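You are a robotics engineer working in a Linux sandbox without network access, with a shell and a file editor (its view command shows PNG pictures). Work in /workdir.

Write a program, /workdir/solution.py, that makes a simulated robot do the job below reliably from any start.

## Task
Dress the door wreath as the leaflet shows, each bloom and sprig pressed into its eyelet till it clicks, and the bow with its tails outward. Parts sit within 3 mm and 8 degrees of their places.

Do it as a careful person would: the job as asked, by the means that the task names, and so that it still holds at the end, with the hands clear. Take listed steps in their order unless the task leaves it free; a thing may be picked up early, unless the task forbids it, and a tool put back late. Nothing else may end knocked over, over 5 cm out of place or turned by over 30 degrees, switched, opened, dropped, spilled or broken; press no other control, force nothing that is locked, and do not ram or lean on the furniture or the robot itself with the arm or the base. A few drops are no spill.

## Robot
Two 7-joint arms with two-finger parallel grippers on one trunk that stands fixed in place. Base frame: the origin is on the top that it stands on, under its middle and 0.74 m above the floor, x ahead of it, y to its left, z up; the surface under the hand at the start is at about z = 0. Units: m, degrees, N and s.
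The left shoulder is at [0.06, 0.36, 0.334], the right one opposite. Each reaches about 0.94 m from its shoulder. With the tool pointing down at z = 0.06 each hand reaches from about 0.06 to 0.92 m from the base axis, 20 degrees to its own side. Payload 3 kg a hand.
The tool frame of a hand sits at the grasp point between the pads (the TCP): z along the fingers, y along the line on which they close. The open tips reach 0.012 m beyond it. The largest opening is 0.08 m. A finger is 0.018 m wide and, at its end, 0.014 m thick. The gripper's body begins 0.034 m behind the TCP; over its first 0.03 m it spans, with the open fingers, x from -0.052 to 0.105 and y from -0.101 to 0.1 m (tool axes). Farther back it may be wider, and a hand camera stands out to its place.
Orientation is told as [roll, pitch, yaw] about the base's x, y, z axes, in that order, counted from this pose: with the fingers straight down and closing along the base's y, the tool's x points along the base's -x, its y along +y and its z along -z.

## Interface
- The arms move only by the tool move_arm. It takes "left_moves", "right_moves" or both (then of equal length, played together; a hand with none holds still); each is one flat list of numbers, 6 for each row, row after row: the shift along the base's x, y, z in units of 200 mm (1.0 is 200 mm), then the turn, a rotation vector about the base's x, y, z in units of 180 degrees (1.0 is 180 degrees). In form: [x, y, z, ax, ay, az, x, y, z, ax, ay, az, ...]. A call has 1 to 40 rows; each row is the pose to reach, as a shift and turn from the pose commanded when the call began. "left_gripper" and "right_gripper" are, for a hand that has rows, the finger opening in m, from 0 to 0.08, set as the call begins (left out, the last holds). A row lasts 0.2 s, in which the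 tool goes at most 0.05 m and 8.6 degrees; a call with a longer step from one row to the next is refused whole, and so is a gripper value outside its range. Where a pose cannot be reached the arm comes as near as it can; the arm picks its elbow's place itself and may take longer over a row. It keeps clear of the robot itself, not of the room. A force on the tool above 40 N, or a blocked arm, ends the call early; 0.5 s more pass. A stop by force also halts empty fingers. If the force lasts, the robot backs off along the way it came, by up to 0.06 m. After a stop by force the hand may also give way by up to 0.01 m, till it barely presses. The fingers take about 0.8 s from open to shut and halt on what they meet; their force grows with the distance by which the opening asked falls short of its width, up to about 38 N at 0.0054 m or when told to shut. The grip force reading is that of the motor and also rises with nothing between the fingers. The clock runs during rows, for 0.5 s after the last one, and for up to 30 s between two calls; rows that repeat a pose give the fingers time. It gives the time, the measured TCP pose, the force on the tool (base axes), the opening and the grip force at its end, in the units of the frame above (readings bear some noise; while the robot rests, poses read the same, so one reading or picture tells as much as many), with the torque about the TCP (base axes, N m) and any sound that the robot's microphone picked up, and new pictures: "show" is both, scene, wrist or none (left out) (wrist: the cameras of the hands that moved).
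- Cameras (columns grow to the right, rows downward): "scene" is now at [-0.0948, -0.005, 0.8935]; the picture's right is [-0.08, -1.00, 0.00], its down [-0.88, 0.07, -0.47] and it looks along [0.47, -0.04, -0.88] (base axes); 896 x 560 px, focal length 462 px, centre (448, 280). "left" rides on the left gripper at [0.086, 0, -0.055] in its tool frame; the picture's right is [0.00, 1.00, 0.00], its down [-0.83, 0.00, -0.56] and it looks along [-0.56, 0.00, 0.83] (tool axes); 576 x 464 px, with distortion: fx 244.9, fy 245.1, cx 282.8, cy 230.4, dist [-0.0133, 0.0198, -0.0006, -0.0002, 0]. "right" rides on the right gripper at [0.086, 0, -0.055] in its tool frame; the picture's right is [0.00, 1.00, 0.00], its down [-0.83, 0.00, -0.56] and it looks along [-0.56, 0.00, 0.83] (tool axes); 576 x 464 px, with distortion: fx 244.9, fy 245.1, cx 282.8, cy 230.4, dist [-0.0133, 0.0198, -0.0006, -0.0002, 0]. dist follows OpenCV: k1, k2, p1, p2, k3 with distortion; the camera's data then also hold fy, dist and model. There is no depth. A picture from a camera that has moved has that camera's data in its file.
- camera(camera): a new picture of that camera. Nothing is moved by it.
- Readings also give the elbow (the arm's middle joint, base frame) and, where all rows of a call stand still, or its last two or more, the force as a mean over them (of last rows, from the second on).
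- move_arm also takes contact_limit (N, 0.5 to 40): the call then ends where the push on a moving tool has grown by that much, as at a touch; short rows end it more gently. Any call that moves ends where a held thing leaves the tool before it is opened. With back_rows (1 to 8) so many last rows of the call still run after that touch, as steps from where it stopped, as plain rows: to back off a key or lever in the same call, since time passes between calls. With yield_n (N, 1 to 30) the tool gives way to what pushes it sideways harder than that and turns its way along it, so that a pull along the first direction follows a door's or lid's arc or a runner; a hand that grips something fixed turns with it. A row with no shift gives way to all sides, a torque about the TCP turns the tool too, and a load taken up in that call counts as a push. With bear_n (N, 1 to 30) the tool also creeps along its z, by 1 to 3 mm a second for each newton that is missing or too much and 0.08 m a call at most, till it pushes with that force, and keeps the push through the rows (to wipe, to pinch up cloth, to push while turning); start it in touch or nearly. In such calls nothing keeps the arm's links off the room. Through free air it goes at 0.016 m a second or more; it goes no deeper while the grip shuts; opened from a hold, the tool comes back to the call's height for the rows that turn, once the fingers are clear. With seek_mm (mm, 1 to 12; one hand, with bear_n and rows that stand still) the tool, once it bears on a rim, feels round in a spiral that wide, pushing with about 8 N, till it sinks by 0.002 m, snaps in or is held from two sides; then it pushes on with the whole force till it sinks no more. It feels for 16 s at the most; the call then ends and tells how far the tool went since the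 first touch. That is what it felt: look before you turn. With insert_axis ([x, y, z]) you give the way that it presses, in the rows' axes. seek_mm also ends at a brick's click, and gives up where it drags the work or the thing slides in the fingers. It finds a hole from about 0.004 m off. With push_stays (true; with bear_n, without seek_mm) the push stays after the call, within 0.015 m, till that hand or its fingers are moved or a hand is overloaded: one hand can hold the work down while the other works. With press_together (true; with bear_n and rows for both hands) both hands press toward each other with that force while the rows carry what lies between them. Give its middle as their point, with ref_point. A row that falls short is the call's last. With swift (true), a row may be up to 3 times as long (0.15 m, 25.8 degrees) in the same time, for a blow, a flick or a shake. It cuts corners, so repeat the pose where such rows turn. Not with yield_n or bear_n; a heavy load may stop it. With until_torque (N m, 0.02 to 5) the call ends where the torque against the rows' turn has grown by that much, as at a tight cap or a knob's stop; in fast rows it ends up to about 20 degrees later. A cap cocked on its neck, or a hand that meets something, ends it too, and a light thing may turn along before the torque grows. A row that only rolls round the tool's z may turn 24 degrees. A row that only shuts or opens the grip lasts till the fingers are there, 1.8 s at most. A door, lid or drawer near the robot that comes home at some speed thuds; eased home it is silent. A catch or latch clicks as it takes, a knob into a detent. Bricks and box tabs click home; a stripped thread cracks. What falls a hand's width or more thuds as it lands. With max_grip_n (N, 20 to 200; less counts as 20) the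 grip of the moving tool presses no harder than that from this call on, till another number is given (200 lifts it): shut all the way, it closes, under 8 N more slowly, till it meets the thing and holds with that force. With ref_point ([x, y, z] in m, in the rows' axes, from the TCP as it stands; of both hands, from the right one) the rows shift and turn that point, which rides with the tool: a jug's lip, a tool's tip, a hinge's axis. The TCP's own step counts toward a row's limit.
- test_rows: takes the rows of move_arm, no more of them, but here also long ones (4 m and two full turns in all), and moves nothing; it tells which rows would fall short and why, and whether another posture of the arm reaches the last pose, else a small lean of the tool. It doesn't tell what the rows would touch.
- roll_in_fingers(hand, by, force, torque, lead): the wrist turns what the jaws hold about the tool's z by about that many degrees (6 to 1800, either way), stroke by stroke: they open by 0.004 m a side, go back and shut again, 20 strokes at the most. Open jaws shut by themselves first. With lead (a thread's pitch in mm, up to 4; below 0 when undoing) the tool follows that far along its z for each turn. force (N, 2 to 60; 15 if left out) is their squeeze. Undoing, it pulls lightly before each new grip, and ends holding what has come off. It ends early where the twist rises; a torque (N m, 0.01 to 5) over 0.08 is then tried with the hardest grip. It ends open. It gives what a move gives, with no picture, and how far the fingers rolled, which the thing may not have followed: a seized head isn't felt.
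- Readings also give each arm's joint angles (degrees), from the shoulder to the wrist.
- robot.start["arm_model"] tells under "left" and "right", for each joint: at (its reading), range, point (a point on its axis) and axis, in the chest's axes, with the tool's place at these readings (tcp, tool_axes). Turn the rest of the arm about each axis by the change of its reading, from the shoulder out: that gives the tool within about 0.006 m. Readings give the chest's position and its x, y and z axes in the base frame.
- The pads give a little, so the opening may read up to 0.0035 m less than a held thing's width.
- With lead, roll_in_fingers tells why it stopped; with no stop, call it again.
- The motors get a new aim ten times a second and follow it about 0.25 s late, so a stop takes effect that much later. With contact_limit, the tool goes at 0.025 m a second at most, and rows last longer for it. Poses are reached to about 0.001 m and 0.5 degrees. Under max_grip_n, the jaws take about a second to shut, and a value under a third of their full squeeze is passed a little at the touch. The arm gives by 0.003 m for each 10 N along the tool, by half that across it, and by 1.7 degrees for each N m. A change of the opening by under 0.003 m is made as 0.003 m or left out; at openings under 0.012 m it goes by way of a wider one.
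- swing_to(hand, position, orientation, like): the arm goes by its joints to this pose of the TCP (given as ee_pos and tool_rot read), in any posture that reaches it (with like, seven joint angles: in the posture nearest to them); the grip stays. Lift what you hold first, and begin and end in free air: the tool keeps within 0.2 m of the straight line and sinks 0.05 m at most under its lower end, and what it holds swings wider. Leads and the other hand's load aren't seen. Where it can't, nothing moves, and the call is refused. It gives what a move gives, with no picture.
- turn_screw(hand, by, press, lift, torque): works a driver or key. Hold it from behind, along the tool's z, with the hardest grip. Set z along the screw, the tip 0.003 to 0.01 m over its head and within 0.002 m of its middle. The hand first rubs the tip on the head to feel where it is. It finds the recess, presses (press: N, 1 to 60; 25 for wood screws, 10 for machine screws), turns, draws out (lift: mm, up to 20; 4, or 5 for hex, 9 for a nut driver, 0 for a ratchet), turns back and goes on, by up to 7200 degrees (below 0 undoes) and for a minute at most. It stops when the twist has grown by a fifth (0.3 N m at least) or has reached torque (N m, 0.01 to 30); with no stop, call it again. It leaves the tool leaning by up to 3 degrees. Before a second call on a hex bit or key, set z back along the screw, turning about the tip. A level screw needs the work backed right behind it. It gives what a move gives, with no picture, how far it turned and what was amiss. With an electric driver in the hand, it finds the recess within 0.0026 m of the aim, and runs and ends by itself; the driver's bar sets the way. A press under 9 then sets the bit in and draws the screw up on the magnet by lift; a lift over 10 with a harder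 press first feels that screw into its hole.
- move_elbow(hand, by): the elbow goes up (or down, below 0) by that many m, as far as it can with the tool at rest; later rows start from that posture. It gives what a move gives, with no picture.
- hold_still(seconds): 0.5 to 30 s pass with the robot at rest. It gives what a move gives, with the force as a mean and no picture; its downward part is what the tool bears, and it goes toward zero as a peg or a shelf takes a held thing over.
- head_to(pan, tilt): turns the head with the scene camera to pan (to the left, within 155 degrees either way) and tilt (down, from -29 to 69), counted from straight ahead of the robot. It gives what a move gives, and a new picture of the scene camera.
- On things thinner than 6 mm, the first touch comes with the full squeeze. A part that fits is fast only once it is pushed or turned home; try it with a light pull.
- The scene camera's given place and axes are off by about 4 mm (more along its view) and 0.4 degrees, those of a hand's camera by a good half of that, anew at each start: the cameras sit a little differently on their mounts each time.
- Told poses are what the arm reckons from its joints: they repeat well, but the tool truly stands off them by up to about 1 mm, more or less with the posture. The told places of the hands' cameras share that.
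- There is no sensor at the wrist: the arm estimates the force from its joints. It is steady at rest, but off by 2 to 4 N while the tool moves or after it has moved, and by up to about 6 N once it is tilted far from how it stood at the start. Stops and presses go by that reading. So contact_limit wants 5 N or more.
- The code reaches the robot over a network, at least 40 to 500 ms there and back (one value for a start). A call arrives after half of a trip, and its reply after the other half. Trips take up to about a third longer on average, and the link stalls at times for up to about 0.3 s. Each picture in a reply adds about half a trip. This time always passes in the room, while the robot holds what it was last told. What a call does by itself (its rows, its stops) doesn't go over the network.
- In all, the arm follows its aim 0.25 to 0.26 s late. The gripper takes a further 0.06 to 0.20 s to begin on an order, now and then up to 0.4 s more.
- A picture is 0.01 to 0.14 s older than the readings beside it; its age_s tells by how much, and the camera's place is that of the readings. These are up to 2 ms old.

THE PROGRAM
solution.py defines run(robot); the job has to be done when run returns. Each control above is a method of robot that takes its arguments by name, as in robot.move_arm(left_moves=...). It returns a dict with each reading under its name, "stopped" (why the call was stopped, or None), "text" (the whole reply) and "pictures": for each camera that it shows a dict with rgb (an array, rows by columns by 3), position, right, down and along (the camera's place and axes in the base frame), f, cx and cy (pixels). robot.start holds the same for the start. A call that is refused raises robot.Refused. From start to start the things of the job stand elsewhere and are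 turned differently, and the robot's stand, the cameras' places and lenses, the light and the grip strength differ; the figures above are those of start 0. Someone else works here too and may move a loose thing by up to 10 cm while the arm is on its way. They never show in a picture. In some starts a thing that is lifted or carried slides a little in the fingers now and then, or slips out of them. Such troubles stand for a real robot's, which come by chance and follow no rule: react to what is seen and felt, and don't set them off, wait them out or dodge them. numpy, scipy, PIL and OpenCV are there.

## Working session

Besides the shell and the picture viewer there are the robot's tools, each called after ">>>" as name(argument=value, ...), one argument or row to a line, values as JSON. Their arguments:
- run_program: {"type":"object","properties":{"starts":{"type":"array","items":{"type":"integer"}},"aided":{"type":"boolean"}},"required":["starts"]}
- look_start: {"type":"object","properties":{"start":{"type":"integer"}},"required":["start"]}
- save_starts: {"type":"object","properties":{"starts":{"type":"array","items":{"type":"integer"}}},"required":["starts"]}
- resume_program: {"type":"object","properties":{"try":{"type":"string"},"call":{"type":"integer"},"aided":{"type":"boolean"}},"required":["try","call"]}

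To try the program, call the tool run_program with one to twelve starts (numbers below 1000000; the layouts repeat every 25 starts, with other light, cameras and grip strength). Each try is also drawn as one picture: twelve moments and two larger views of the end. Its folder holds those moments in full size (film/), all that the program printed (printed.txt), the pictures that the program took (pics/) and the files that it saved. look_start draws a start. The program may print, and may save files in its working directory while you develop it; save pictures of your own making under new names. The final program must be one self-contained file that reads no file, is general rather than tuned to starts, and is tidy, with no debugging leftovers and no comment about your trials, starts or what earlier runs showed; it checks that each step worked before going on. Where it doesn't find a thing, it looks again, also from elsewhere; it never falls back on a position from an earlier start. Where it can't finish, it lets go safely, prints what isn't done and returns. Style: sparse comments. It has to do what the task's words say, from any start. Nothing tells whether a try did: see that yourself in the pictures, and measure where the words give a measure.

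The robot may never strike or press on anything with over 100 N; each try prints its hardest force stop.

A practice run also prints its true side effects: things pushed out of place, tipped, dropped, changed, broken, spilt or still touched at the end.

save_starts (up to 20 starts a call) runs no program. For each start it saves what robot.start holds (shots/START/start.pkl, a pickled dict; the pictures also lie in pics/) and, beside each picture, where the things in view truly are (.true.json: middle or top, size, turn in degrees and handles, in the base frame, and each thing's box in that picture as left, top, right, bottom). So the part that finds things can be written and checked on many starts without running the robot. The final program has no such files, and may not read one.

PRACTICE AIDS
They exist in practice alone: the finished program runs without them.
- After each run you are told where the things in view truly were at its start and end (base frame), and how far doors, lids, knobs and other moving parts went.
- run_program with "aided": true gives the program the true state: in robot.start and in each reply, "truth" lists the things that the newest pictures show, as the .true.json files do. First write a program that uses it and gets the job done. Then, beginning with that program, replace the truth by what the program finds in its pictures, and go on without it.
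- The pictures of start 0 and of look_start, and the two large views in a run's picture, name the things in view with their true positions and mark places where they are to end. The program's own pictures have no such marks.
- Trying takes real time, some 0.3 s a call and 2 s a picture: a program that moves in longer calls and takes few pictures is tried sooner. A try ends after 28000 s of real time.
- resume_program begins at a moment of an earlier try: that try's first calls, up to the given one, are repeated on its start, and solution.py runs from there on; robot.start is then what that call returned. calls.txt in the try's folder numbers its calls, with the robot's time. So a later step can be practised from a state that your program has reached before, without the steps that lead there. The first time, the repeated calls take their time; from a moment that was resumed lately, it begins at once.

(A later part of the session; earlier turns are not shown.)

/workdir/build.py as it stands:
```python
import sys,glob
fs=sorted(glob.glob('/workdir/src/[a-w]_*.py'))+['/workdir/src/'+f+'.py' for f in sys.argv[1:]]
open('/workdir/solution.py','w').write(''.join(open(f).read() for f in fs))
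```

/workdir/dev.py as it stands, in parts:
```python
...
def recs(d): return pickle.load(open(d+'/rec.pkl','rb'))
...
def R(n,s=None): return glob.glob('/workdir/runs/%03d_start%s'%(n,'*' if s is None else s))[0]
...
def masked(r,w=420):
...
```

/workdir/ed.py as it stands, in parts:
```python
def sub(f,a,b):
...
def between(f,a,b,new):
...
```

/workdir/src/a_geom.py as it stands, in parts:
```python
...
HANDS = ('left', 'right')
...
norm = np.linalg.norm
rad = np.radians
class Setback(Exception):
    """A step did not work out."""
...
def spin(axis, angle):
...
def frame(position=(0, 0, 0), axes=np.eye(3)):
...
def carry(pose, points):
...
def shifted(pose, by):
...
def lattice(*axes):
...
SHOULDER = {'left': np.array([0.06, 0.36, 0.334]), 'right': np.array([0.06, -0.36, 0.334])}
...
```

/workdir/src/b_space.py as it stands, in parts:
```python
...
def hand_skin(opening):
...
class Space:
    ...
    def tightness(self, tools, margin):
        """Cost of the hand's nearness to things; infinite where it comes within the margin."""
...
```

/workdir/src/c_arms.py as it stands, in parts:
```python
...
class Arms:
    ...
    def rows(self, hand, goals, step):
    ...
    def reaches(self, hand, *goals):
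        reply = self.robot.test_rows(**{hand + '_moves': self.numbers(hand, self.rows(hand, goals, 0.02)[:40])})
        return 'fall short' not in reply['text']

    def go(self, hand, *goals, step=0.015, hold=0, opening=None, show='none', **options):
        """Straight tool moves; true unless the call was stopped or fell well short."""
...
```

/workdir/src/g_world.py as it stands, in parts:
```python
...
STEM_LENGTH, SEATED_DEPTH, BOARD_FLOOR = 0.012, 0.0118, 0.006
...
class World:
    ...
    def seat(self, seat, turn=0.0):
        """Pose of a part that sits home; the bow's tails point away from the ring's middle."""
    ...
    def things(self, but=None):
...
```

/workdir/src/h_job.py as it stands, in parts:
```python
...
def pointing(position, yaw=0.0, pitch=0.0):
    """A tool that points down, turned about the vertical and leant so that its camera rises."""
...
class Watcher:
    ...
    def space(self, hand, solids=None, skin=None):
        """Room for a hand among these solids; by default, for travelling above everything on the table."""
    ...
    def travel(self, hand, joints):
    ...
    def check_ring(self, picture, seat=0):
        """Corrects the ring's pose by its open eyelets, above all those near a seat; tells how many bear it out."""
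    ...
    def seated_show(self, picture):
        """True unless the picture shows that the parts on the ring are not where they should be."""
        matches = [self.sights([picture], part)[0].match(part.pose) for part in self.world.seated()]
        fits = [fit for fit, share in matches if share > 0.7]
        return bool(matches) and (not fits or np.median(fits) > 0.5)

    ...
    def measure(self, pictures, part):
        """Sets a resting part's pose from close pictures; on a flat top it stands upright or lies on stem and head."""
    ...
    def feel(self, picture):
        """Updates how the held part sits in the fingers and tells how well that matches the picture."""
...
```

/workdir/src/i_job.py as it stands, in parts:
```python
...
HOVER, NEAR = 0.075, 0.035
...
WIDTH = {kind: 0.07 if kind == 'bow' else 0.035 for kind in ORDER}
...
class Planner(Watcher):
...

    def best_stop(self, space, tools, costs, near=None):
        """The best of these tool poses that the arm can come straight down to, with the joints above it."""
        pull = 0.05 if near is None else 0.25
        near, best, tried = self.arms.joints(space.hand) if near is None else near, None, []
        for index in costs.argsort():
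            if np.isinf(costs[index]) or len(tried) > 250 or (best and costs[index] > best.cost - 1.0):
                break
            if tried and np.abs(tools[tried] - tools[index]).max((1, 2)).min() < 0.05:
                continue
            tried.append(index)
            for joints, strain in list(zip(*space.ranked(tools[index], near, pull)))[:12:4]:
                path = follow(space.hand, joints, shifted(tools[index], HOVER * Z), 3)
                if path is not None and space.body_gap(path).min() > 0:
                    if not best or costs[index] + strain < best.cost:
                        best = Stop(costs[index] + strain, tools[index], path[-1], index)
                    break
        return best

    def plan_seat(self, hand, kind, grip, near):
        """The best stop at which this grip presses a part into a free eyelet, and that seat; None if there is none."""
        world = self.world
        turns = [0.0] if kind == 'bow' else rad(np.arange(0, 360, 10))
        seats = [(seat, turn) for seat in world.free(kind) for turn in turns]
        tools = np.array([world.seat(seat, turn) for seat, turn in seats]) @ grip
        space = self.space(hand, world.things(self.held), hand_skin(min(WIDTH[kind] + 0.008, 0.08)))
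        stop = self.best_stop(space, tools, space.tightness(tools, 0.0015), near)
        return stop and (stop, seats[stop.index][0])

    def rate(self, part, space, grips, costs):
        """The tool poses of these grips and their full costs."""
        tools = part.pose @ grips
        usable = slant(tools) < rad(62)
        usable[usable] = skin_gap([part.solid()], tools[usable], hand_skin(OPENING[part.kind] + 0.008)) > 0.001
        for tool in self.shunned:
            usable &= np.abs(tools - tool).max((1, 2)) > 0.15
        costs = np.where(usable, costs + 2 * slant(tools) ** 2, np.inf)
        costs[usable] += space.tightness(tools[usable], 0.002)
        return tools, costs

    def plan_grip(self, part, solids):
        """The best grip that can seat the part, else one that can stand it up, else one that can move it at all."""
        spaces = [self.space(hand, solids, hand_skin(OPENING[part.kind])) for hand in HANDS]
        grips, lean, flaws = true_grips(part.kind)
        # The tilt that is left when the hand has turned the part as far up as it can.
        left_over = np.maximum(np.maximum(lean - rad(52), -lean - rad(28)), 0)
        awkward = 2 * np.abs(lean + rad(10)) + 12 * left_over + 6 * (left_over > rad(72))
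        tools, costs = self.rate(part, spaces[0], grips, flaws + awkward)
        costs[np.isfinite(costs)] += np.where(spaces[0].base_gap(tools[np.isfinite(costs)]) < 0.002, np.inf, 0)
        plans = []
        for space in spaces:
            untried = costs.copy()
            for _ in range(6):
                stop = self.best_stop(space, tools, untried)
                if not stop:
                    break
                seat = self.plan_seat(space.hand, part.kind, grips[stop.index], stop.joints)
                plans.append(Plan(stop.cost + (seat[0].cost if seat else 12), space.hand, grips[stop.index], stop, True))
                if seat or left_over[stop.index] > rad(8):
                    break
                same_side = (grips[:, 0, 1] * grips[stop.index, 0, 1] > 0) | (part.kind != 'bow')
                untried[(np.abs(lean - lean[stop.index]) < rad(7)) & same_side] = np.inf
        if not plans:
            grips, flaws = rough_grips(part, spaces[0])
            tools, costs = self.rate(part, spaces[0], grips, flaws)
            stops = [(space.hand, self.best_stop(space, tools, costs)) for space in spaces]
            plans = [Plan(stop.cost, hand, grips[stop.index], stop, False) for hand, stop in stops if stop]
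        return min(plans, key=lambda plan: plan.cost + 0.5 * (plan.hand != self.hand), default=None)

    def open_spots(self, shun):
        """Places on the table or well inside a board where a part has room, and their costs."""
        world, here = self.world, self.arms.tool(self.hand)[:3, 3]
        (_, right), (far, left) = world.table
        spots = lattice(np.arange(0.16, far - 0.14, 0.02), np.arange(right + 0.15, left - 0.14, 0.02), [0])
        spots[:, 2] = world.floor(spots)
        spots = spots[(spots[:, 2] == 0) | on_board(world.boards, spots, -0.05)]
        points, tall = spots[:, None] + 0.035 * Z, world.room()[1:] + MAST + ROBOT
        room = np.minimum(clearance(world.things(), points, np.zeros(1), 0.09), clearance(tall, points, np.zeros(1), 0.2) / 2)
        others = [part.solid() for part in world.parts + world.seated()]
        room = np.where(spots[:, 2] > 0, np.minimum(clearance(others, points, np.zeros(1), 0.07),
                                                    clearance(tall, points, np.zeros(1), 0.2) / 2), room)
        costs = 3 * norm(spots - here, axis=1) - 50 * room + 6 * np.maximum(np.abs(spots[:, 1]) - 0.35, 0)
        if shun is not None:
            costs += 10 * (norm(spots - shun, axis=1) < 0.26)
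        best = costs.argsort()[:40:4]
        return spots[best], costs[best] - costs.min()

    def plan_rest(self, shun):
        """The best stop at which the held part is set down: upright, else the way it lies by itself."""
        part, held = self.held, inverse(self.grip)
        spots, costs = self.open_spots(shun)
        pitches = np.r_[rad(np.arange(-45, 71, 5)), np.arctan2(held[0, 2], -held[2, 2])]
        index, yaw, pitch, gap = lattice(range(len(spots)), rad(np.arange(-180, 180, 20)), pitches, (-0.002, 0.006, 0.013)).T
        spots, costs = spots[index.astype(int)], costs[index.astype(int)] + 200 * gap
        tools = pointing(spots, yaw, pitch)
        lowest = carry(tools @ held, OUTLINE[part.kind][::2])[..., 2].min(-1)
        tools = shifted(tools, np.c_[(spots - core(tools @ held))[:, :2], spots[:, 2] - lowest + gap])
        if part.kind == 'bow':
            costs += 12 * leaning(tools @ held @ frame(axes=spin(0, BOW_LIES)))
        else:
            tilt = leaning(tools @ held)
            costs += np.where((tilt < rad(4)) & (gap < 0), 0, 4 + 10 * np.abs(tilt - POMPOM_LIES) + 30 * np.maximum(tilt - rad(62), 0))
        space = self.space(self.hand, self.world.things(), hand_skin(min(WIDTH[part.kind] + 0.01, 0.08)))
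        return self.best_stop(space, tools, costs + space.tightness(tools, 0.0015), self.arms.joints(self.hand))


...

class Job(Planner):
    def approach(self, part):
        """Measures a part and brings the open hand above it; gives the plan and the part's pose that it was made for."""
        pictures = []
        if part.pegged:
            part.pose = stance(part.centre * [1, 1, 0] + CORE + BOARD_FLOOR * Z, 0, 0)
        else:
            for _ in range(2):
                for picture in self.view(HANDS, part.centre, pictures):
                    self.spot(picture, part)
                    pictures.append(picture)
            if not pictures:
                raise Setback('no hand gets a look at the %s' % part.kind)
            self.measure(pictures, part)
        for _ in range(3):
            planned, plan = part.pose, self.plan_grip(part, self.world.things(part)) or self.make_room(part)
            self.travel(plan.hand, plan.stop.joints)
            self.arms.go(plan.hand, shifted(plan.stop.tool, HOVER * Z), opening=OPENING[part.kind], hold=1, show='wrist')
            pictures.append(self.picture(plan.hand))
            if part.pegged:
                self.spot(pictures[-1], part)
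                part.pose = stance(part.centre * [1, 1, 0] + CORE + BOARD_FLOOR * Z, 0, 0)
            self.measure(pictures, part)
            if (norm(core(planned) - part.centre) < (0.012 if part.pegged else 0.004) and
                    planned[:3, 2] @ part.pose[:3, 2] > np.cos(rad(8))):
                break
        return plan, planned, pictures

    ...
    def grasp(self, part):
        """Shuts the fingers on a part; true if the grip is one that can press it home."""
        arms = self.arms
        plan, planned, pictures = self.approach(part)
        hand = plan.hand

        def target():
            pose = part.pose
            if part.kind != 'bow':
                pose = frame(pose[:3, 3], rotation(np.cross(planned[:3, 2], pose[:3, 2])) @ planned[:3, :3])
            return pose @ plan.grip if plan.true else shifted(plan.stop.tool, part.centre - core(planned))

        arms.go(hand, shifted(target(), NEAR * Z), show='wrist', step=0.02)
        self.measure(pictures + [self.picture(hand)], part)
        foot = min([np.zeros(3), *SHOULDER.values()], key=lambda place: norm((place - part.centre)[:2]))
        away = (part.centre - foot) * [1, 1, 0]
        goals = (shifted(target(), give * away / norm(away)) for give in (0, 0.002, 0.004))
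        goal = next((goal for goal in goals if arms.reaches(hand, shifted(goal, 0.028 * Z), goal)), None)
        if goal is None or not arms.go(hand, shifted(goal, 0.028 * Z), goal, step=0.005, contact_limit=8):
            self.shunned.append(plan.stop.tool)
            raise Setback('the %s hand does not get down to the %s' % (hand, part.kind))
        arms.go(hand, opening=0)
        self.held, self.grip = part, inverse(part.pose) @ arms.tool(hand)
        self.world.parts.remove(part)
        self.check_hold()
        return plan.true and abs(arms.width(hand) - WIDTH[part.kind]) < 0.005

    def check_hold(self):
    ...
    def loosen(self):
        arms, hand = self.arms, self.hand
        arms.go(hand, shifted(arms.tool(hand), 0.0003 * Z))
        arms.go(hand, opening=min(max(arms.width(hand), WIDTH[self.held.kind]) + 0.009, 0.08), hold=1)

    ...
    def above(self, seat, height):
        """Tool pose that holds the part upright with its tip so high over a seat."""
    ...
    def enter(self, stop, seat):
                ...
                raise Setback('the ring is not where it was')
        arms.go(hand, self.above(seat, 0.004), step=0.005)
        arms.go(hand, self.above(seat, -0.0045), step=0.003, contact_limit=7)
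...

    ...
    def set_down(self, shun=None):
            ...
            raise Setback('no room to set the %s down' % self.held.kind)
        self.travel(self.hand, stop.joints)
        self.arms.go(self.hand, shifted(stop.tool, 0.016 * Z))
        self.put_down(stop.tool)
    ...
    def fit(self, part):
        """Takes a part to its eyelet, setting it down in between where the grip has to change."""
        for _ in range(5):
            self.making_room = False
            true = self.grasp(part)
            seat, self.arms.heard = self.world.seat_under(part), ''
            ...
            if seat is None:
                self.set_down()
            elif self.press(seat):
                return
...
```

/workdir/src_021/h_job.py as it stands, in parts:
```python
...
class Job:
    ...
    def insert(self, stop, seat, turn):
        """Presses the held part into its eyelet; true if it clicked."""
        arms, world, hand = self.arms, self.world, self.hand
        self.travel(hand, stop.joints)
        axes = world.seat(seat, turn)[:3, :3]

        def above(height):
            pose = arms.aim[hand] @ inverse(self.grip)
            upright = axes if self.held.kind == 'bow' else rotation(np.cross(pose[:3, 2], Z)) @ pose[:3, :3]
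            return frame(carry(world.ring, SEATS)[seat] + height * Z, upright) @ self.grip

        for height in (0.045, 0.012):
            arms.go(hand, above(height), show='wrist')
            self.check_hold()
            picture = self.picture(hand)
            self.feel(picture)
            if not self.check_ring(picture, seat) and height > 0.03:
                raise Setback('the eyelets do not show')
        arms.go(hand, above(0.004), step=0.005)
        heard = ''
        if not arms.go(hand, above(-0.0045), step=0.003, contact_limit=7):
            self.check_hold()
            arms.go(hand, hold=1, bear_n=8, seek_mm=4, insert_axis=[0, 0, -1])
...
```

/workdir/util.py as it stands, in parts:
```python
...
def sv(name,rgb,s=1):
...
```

```bash
cd /workdir && cat > t.py <<'E'
from dev import *
rs=recs(R(26,5))
ims=[masked(rs[i],520) for i in (15,62)]
rs=recs(R(26,13))
print([(i,r['n'],r['camera']) for i,r in enumerate(rs) if 85<r['n']<105])
sv(np.hstack(ims))
E
python t.py; X="REFUSED" ./K 26 13 25 110 | cut -c1-130 | head -50; sed -n 90,98p runs/026_start13/calls.txt | cut -c1-200
```

```text
[(30, 86, 'left'), (31, 91, 'left'), (32, 102, 'left'), (33, 104, 'left')]
#25 measure bow tilt 0 at [478 399 31] fits [0.94 0.91] pic 11
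#25 plan_grip left lean -10 slant 10 cost 2.0
#33 measure bow tilt 0 at [478 399 31] fits [0.94 0.91 0.95] pic 12
#34 measure bow tilt 0 at [478 399 31] fits [0.94 0.91 0.95 0.95] pic 13
 go {} ok False off [-0.4 0.7 0.3] F [-2.1 0.1 -0.8] 
#39 feel tilt 1 turn 0.5 fit 0.00 w 38.7 pic 14
 go {6} ok True off [-0.3 0.4 -0.1] F [-0.9 0.8 3.1] 
#43 set_down: Setback the bow is not in the fingers
#51 check_ring n 14 seat 0 moved [-0. -0.2]
#53 survey ring [345.4 121.5] -177.7 red[186 414] pin[166 -126] spr[166 492] pom[178 -216] n=17
#57 measure bow tilt 0 at [479 399 31] fits [0.91 0.94] pic 21
#57 plan_grip left lean -10 slant 10 cost 2.0
#63 measure bow tilt 0 at [479 399 31] fits [0.91 0.94 0.95] pic 22
#64 measure bow tilt 0 at [479 399 31] fits [0.92 0.94 0.95 0.95] pic 23
#69 feel tilt 0 turn 0.4 fit 0.91 w 70.0 pic 24
#71 feel tilt 0 turn 0.4 fit 0.90 w 70.0 pic 25
#71 check_ring n 4 seat 0 moved [-0. 0.1]
#72 feel tilt 1 turn 0.3 fit 0.90 w 70.0 pic 26
#72 check_ring n 4 seat 0 moved [0. 0.]
 go {7} ok False off [0.5 -0.4 5. ] F [0.3 0.6 2.4] 
 go {'seek_mm': 4} ok False off [-0.3 0.8 -6.9] F [-1.5 0.5 3.1] 
#75 enter True seat 0 depth 6.4 cost 2.4 slant 10
 go {26} ok False off [-0.2 -0.1 7.5] F [-1.2 0.6 -0.3] snap
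#80 check_ring n 4 seat 0 moved [-1.5 0.4]
#80 press seat 0 bow ==========
#82 measure sprig tilt 150 /150 err [0.5 -1. -0.6] at [174 489 11] fits [0.92] pic 28
#82 plan_grip left ROUGH lean -170 slant 9 cost 5.3
#85 measure sprig tilt 150 /150 err [0.4 0.1 -1. ] at [174 489 11] fits [0.92 0.91] pic 29
#86 measure sprig tilt 150 /150 err [0.4 0.2 -0.7] at [174 489 11] fits [0.92 0.91 0.91] pic 30
#91 feel tilt 151 /150 err [0.3 0.2 -0.7] turn 0.9 fit 0.92 w 32.6 pic 31
 #95 ! swing_to ['heard: thud']
 go {6} ok True off [-0.1 0.1 -0.7] F [-0.9 4.7 2.6] 
#102 set_down at [339.9 124.1 25.9] tilt 127
#106 measure sprig tilt 150 /150 err [0.5 0.2 -0.7] at [342 139 11] fits [0.89 0.9 ] pic 34
#106 plan_grip left lean -100 slant 51 cost 22.5
#109 measure sprig tilt 151 /150 err [-0.2 -0.1 -0.6] at [342 138 11] fits [0.89 0.9 0.9 ] pic 35
#110 measure sprig tilt 151 /150 err [-0. -0. -0.5] at [342 138 11] fits [0.89 0.9 0.9 0.89] pic 36
90 228.5 s move_arm
91 230.1 s move_arm
92 234.5 s swing_to
93 236.1 s swing_to
94 238.4 s swing_to
95 241.1 s swing_to
96 242.6 s move_arm
97 245.0 s move_arm
98 245.9 s move_armTraceback (most recent call last):
  File "/workdir/t.py", line 6, in <module>
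    sv(np.hstack(ims))
    ~~^^^^^^^^^^^^^^^^
TypeError: sv() missing 1 required positional argument: 'rgb'
```

View /workdir/v/a.png

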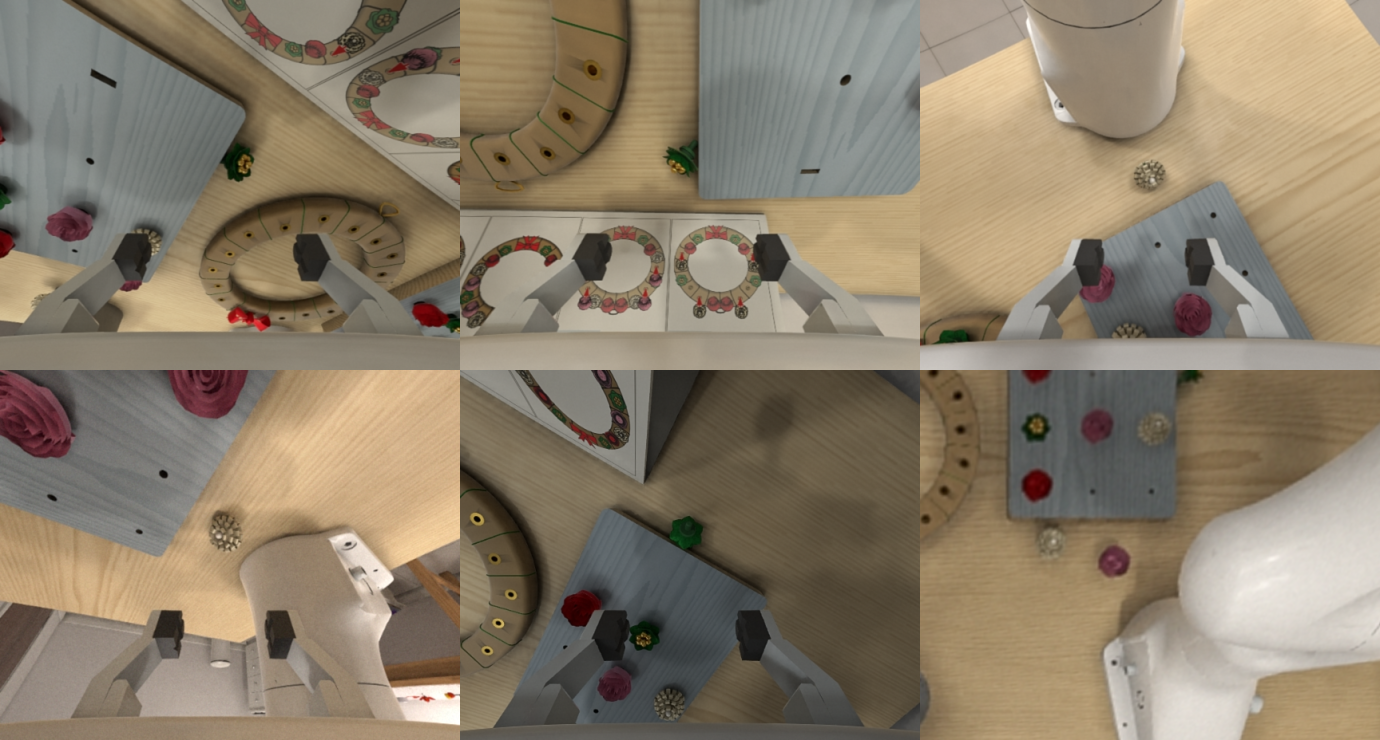

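```bash
cd /workdir && cat > t.py <<'E'
from dev import *
rs=recs(R(26,5))
ims=[masked(rs[i],460) for i in (15,62)]
rs=recs(R(26,13))
ims+=[masked(rs[i],460) for i in (31,32,33,34)]
sv('a',np.vstack([np.hstack(ims[:3]),np.hstack(ims[3:])]))
seen={}
for i,r in enumerate(rs[:60]):
    for t in r['truth'] or []:
        c=np.array(t['centre'])
        k=t['name']
        old=seen.setdefault(k,[])
        if not any(norm(c-o)<.004 for o in old):
            old.append(c)
            if i>20: print(i,r['n'],k,np.round(c,3),t.get('tilt'))
E
grep -n "def sv" -A3 util.py; python t.py; grep -n "thud" -B3 -A3 runs/026_start13/dev.txt | cut -c1-200
```

```text
4:def sv(name,rgb,s=1):
5-    if s!=1: rgb=cv2.resize(rgb,None,fx=s,fy=s,interpolation=cv2.INTER_CUBIC)
6-    cv2.imwrite('/workdir/v/'+name+'.png',rgb[...,::-1] if rgb.ndim==3 else rgb)
7-def proj(p,P):
31 91 leaf sprig [0.173 0.492 0.093] 150
32 102 leaf sprig [0.339 0.14  0.018] 150
37 115 leaf sprig [0.339 0.14  0.093] 150
38 124 leaf sprig [ 0.523 -0.326  0.013] 53
43 140 leaf sprig [ 0.523 -0.327  0.088] 54
44 148 leaf sprig [ 0.519 -0.335  0.019] 0
49 160 leaf sprig [ 0.52  -0.335  0.094] 2
50 162 leaf sprig [0.242 0.055 0.084] 0
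51 163 leaf sprig [0.242 0.055 0.05 ] 1
52 170 leaf sprig [0.242 0.055 0.027] 1
55 178 leaf sprig [ 0.329 -0.079  0.1  ] 1
56 180 leaf sprig [0.391 0.009 0.084] 0
57 181 leaf sprig [0.39  0.01  0.051] 0
58 188 leaf sprig [0.391 0.009 0.027] 0
35-#86 t222 measure (0.7s) sprig tilt 150 /150 err [ 0.4  0.2 -0.7] at [174 489  11] fits [0.92 0.91 0.91] pic 30
36-#91 t230 feel (0.1s) tilt 151 /150 err [ 0.3  0.2 -0.7] tip moved [-0.2  1.8 -0.2] core [-0.   1.5 -0.1] turn 0.9 fit 0.92 w 32.6 pic 31
37-   #92 REFUSED swing_to it found no way there; nothing moved [ -17.   -3.  -12.  149. -105.   21.   -1.]
38:   #95 ! swing_to ['heard: thud']
39-      go {'contact_limit': 6} ok True off [-0.1  0.1 -0.7] F [-0.9  4.7  2.6] 
40-#102 t250 set_down (2.3s) at [339.9 124.1  25.9] tilt 127
41-#106 t259 measure (0.5s) sprig tilt 150 /150 err [ 0.5  0.2 -0.7] at [342 139  11] fits [0.89 0.9 ] pic 34
```

View /workdir/v/a.png

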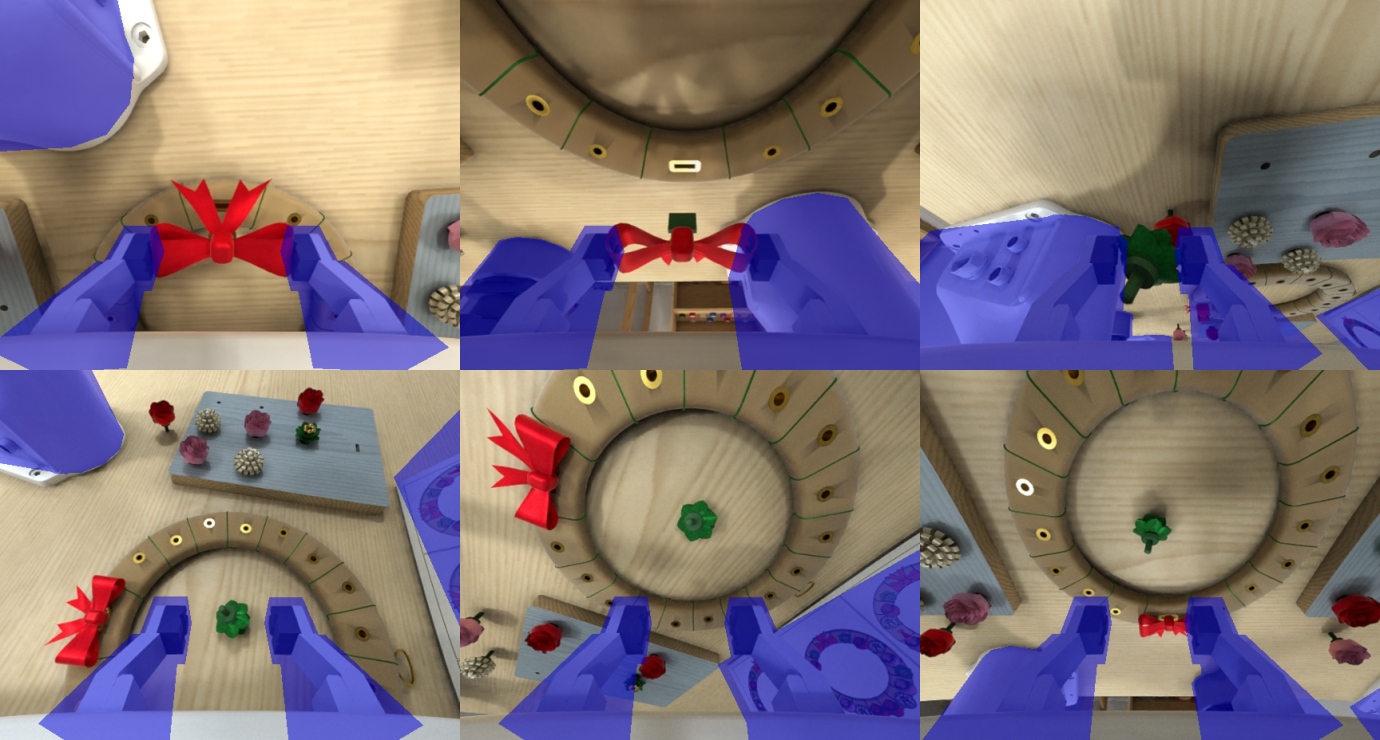

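```bash
cd /workdir && cp -r src src_026 && cat > e1.py <<'E'
from ed import *
f='i_job'
sub(f,'''    def best_stop(self, space, tools, costs, near=None):''','''    def risk(self, space, tools, margin):
        """Cost of tool poses for being tight, or like one that the arm did not get to."""
        likes = sum((np.abs(tools - tool) * [1, 1, 1, 3]).max((1, 2)) < 0.15 for tool in self.shunned)
        return space.tightness(tools, margin) + 3 * likes

    def seat_space(self, hand, kind):
        return self.space(hand, self.world.things(self.held), hand_skin(min(WIDTH[kind] + 0.008, 0.08)))

    def best_stop(self, space, tools, costs, near=None):''')
sub(f,'''        space = self.space(hand, world.things(self.held), hand_skin(min(WIDTH[kind] + 0.008, 0.08)))
        stop = self.best_stop(space, tools, space.tightness(tools, 0.0015), near)''','''        space = self.seat_space(hand, kind)
        stop = self.best_stop(space, tools, self.risk(space, tools, 0.0015), near)''')
sub(f,'''        for tool in self.shunned:
            usable &= np.abs(tools - tool).max((1, 2)) > 0.15
''','')
sub(f,'costs[usable] += space.tightness(tools[usable], 0.002)','costs[usable] += self.risk(space, tools[usable], 0.002)')
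sub(f,'''        tools, costs = self.rate(part, spaces[0], grips, flaws + awkward)
''','''        if part.kind == 'bow':
            awkward += np.minimum(self.risk(self.seat_space(HANDS[0], 'bow'), self.world.seat(0) @ grips, 0.0015), 6)
        tools, costs = self.rate(part, spaces[0], grips, flaws + awkward)
''')
between(f,'''        costs = 3 * norm(spots - here, axis=1) - 50 * room''','''    def plan_rest''','''        stretch = norm((spots - SHOULDER[self.hand])[:, :2], axis=1)
        costs = 3 * norm(spots - here, axis=1) - 50 * room + 6 * np.maximum(np.abs(spots[:, 1]) - 0.35, 0)
        costs += 10 * np.maximum(stretch - 0.6, 0)
        if shun is not None:
            costs += 10 * (norm(spots - shun, axis=1) < 0.26)
        best = []
        for index in costs.argsort():
            if len(best) < 10 and all(norm(spots[index] - spots[other]) > 0.05 for other in best):
                best.append(index)
        return spots[best], costs[best] - costs.min()

''')
sub(f,'''costs + space.tightness(tools, 0.0015), self.arms''','''costs + self.risk(space, tools, 0.0015), self.arms''')
sub(f,'''class Job(Planner):
''','''class Job(Planner):
    def come_to(self, hand, stop):
        try:
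            self.travel(hand, stop.joints)
        except Setback:
            self.shunned.append(stop.tool)
            raise

''')
sub(f,'self.travel(plan.hand, plan.stop.joints)','self.come_to(plan.hand, plan.stop)')
between(f,'''        arms.go(hand, shifted(target(), NEAR * Z), show='wrist', step=0.02)''','''        arms.go(hand, opening=0)
        self.held,''','''        def way_down(height):
            foot = min([np.zeros(3), *SHOULDER.values()], key=lambda place: norm((place - part.centre)[:2]))
            away = (part.centre - foot) * [1, 1, 0]
            for give in (0, 0.0025, 0.005):
                goal = shifted(target(), give * away / norm(away))
                if arms.reaches(hand, shifted(goal, height * Z), goal):
                    return shifted(goal, height * Z), goal

        way = way_down(HOVER)
        if way:
            arms.go(hand, way[0], shifted(way[1], NEAR * Z), show='wrist', step=0.02)
            self.measure(pictures + [self.picture(hand)], part)
            way = way_down(NEAR)
        if not way or not arms.go(hand, *way, step=0.005, contact_limit=8):
            self.shunned.append(plan.stop.tool)
            raise Setback('the %s hand does not get down to the %s' % (hand, part.kind))
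''')
between(f,'''        arms, hand = self.arms, self.hand
        self.travel(hand, stop.joints)
        for height in''','''        arms.go(hand, self.above(seat, 0.004)''','''        arms, world, hand = self.arms, self.world, self.hand
        self.come_to(hand, stop)
        if not arms.reaches(hand, self.above(seat, -SEATED_DEPTH)):
            self.shunned.append(stop.tool)
            return False
        if not world.filled:
            arms.go(hand, shifted(arms.aim[hand], -0.05 * world.ring[:3, 0]), show='wrist')
            picture = self.picture(hand)
            self.feel(picture)
            if self.check_ring(picture, seat) < 3:
                raise Setback('the ring is not where it was')
        for height in (0.045, 0.012):
            arms.go(hand, self.above(seat, height), show='wrist')
            self.check_hold()
            picture = self.picture(hand)
            if self.feel(picture) < 0.3:
                raise Setback('the %s has turned in the fingers' % self.held.kind)
            if self.check_ring(picture, seat) < 3 and not self.seated_show(picture):
                raise Setback('the ring is not where it was')
''')
sub(f,'''        self.travel(self.hand, stop.joints)
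        self.arms.go(self.hand, shifted(stop.tool, 0.016''','''        self.come_to(self.hand, stop)
        self.arms.go(self.hand, shifted(stop.tool, 0.016''')
sub(f,'''        for _ in range(5):
            self.making_room = False
''','''        for attempt in range(5):
            self.making_room = False
''')
sub(f,'''                self.set_down()
            elif''','''                self.set_down(part.centre if attempt == 2 else None)
            elif''')
sub('h_job','''        return bool(matches) and (not fits or np.median(fits) > 0.5)''','''        return not fits or np.median(fits) > 0.5''')
sub('c_arms','self.rows(hand, goals, 0.02)[:40]','self.rows(hand, goals, 0.005)[:40]')
E
cat ed.py; python e1.py && python build.py x_dev && python m.py 5 18 19 21 2>&1 | tail -30
```

```text
def sub(f,a,b):
    f='/workdir/src/'+f+'.py'; s=open(f).read(); assert s.count(a)==1,(f,a,s.count(a)); open(f,'w').write(s.replace(a,b))
def between(f,a,b,new):
    f='/workdir/src/'+f+'.py'; s=open(f).read(); assert s.count(a)==1,(a,s.count(a)); i=s.index(a); j=s.index(b,i+1) if b else len(s); open(f,'w').write(s[:i]+new+s[j:])
5 spri [ 0.42 -0.05] t63: ROUGH l lean -62 sl 14 c 3.7 down [0.48 0.26] tilt 47 2.3s
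18 spri [ 0.41 -0.37] t53: ROUGH l lean 62 sl 10 c 2.7 down [0.32 0.02] tilt 48 2.5s
18 red  [0.18 0.32] t0: ROUGH r lean -27 sl 28 c 7.0 down [0.32 0.02] tilt 47 2.8s
19 spri [0.3  0.47] t151: l lean 130 sl 21 c 30.0 down [0.3  0.51] tilt 70 1.7s
19 red  [0.08 0.19] t179: l lean -130 sl 49 c 36.6 down [0.42 0.35] tilt 85 1.4s
21 spri [0.48 0.14] t49: r lean -25 sl 24 c 2.3 down [0.28 0.25] tilt 0 1.5s
21 pomp [ 0.12 -0.48] t0: r lean 50 sl 50 c 6.3 down [0.36 0.01] tilt 0 2.3s
```

```bash
cd /workdir && cat > e1.py <<'E'
from ed import *
f='i_job'
between(f,'''        pitches = np.r_[''','''        lowest = carry(tools @ held''','''        poses = np.vstack([pointing((0, 0, 0), 0, rad(np.arange(-45, 71, 5))), [self.grip]])
        index, yaw, pose, gap = lattice(range(len(spots)), range(-180, 180, 20), range(len(poses)), (-2, 6, 13)).T.astype(int)
        spots, costs, gap = spots[index], costs[index] + 0.2 * gap, gap / 1000
        tools = frame(spots, spin(2, rad(yaw))) @ poses[pose]
''')
E
python e1.py && python build.py x_dev && python m.py 5 18 19 21 0 4 2>&1 | tail -30
```

```text
5 spri [ 0.42 -0.05] t63: ROUGH l lean -62 sl 14 c 3.7 down [0.48 0.26] tilt 47 2.3s
18 spri [ 0.41 -0.37] t53: ROUGH l lean 62 sl 10 c 2.7 down [0.32 0.02] tilt 48 2.4s
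18 red  [0.18 0.32] t0: ROUGH r lean -27 sl 28 c 7.0 down [0.16 0.16] tilt 0 2.9s
19 spri [0.3  0.47] t151: l lean 130 sl 21 c 30.0 down [0.3  0.51] tilt 70 1.7s
19 red  [0.08 0.19] t179: l lean -130 sl 49 c 36.6 down [0.42 0.35] tilt 85 1.3s
21 spri [0.48 0.14] t49: r lean -25 sl 24 c 2.3 down [0.28 0.25] tilt 0 1.6s
21 pomp [ 0.12 -0.48] t0: r lean 50 sl 50 c 6.3 down [0.36 0.01] tilt 0 2.4s
0 spri [0.35 0.47] t151: l lean 130 sl 21 c 29.9 down [0.34 0.5 ] tilt 70 1.6s
0 spri [ 0.26 -0.42] t152: l lean -110 sl 45 c 33.1 down [ 0.42 -0.3 ] tilt 65 5.1s
4 pomp [0.2 0.3] t49: ROUGH r lean 25 sl 21 c 3.9 down [0.32 0.02] tilt 0 3.2s
```

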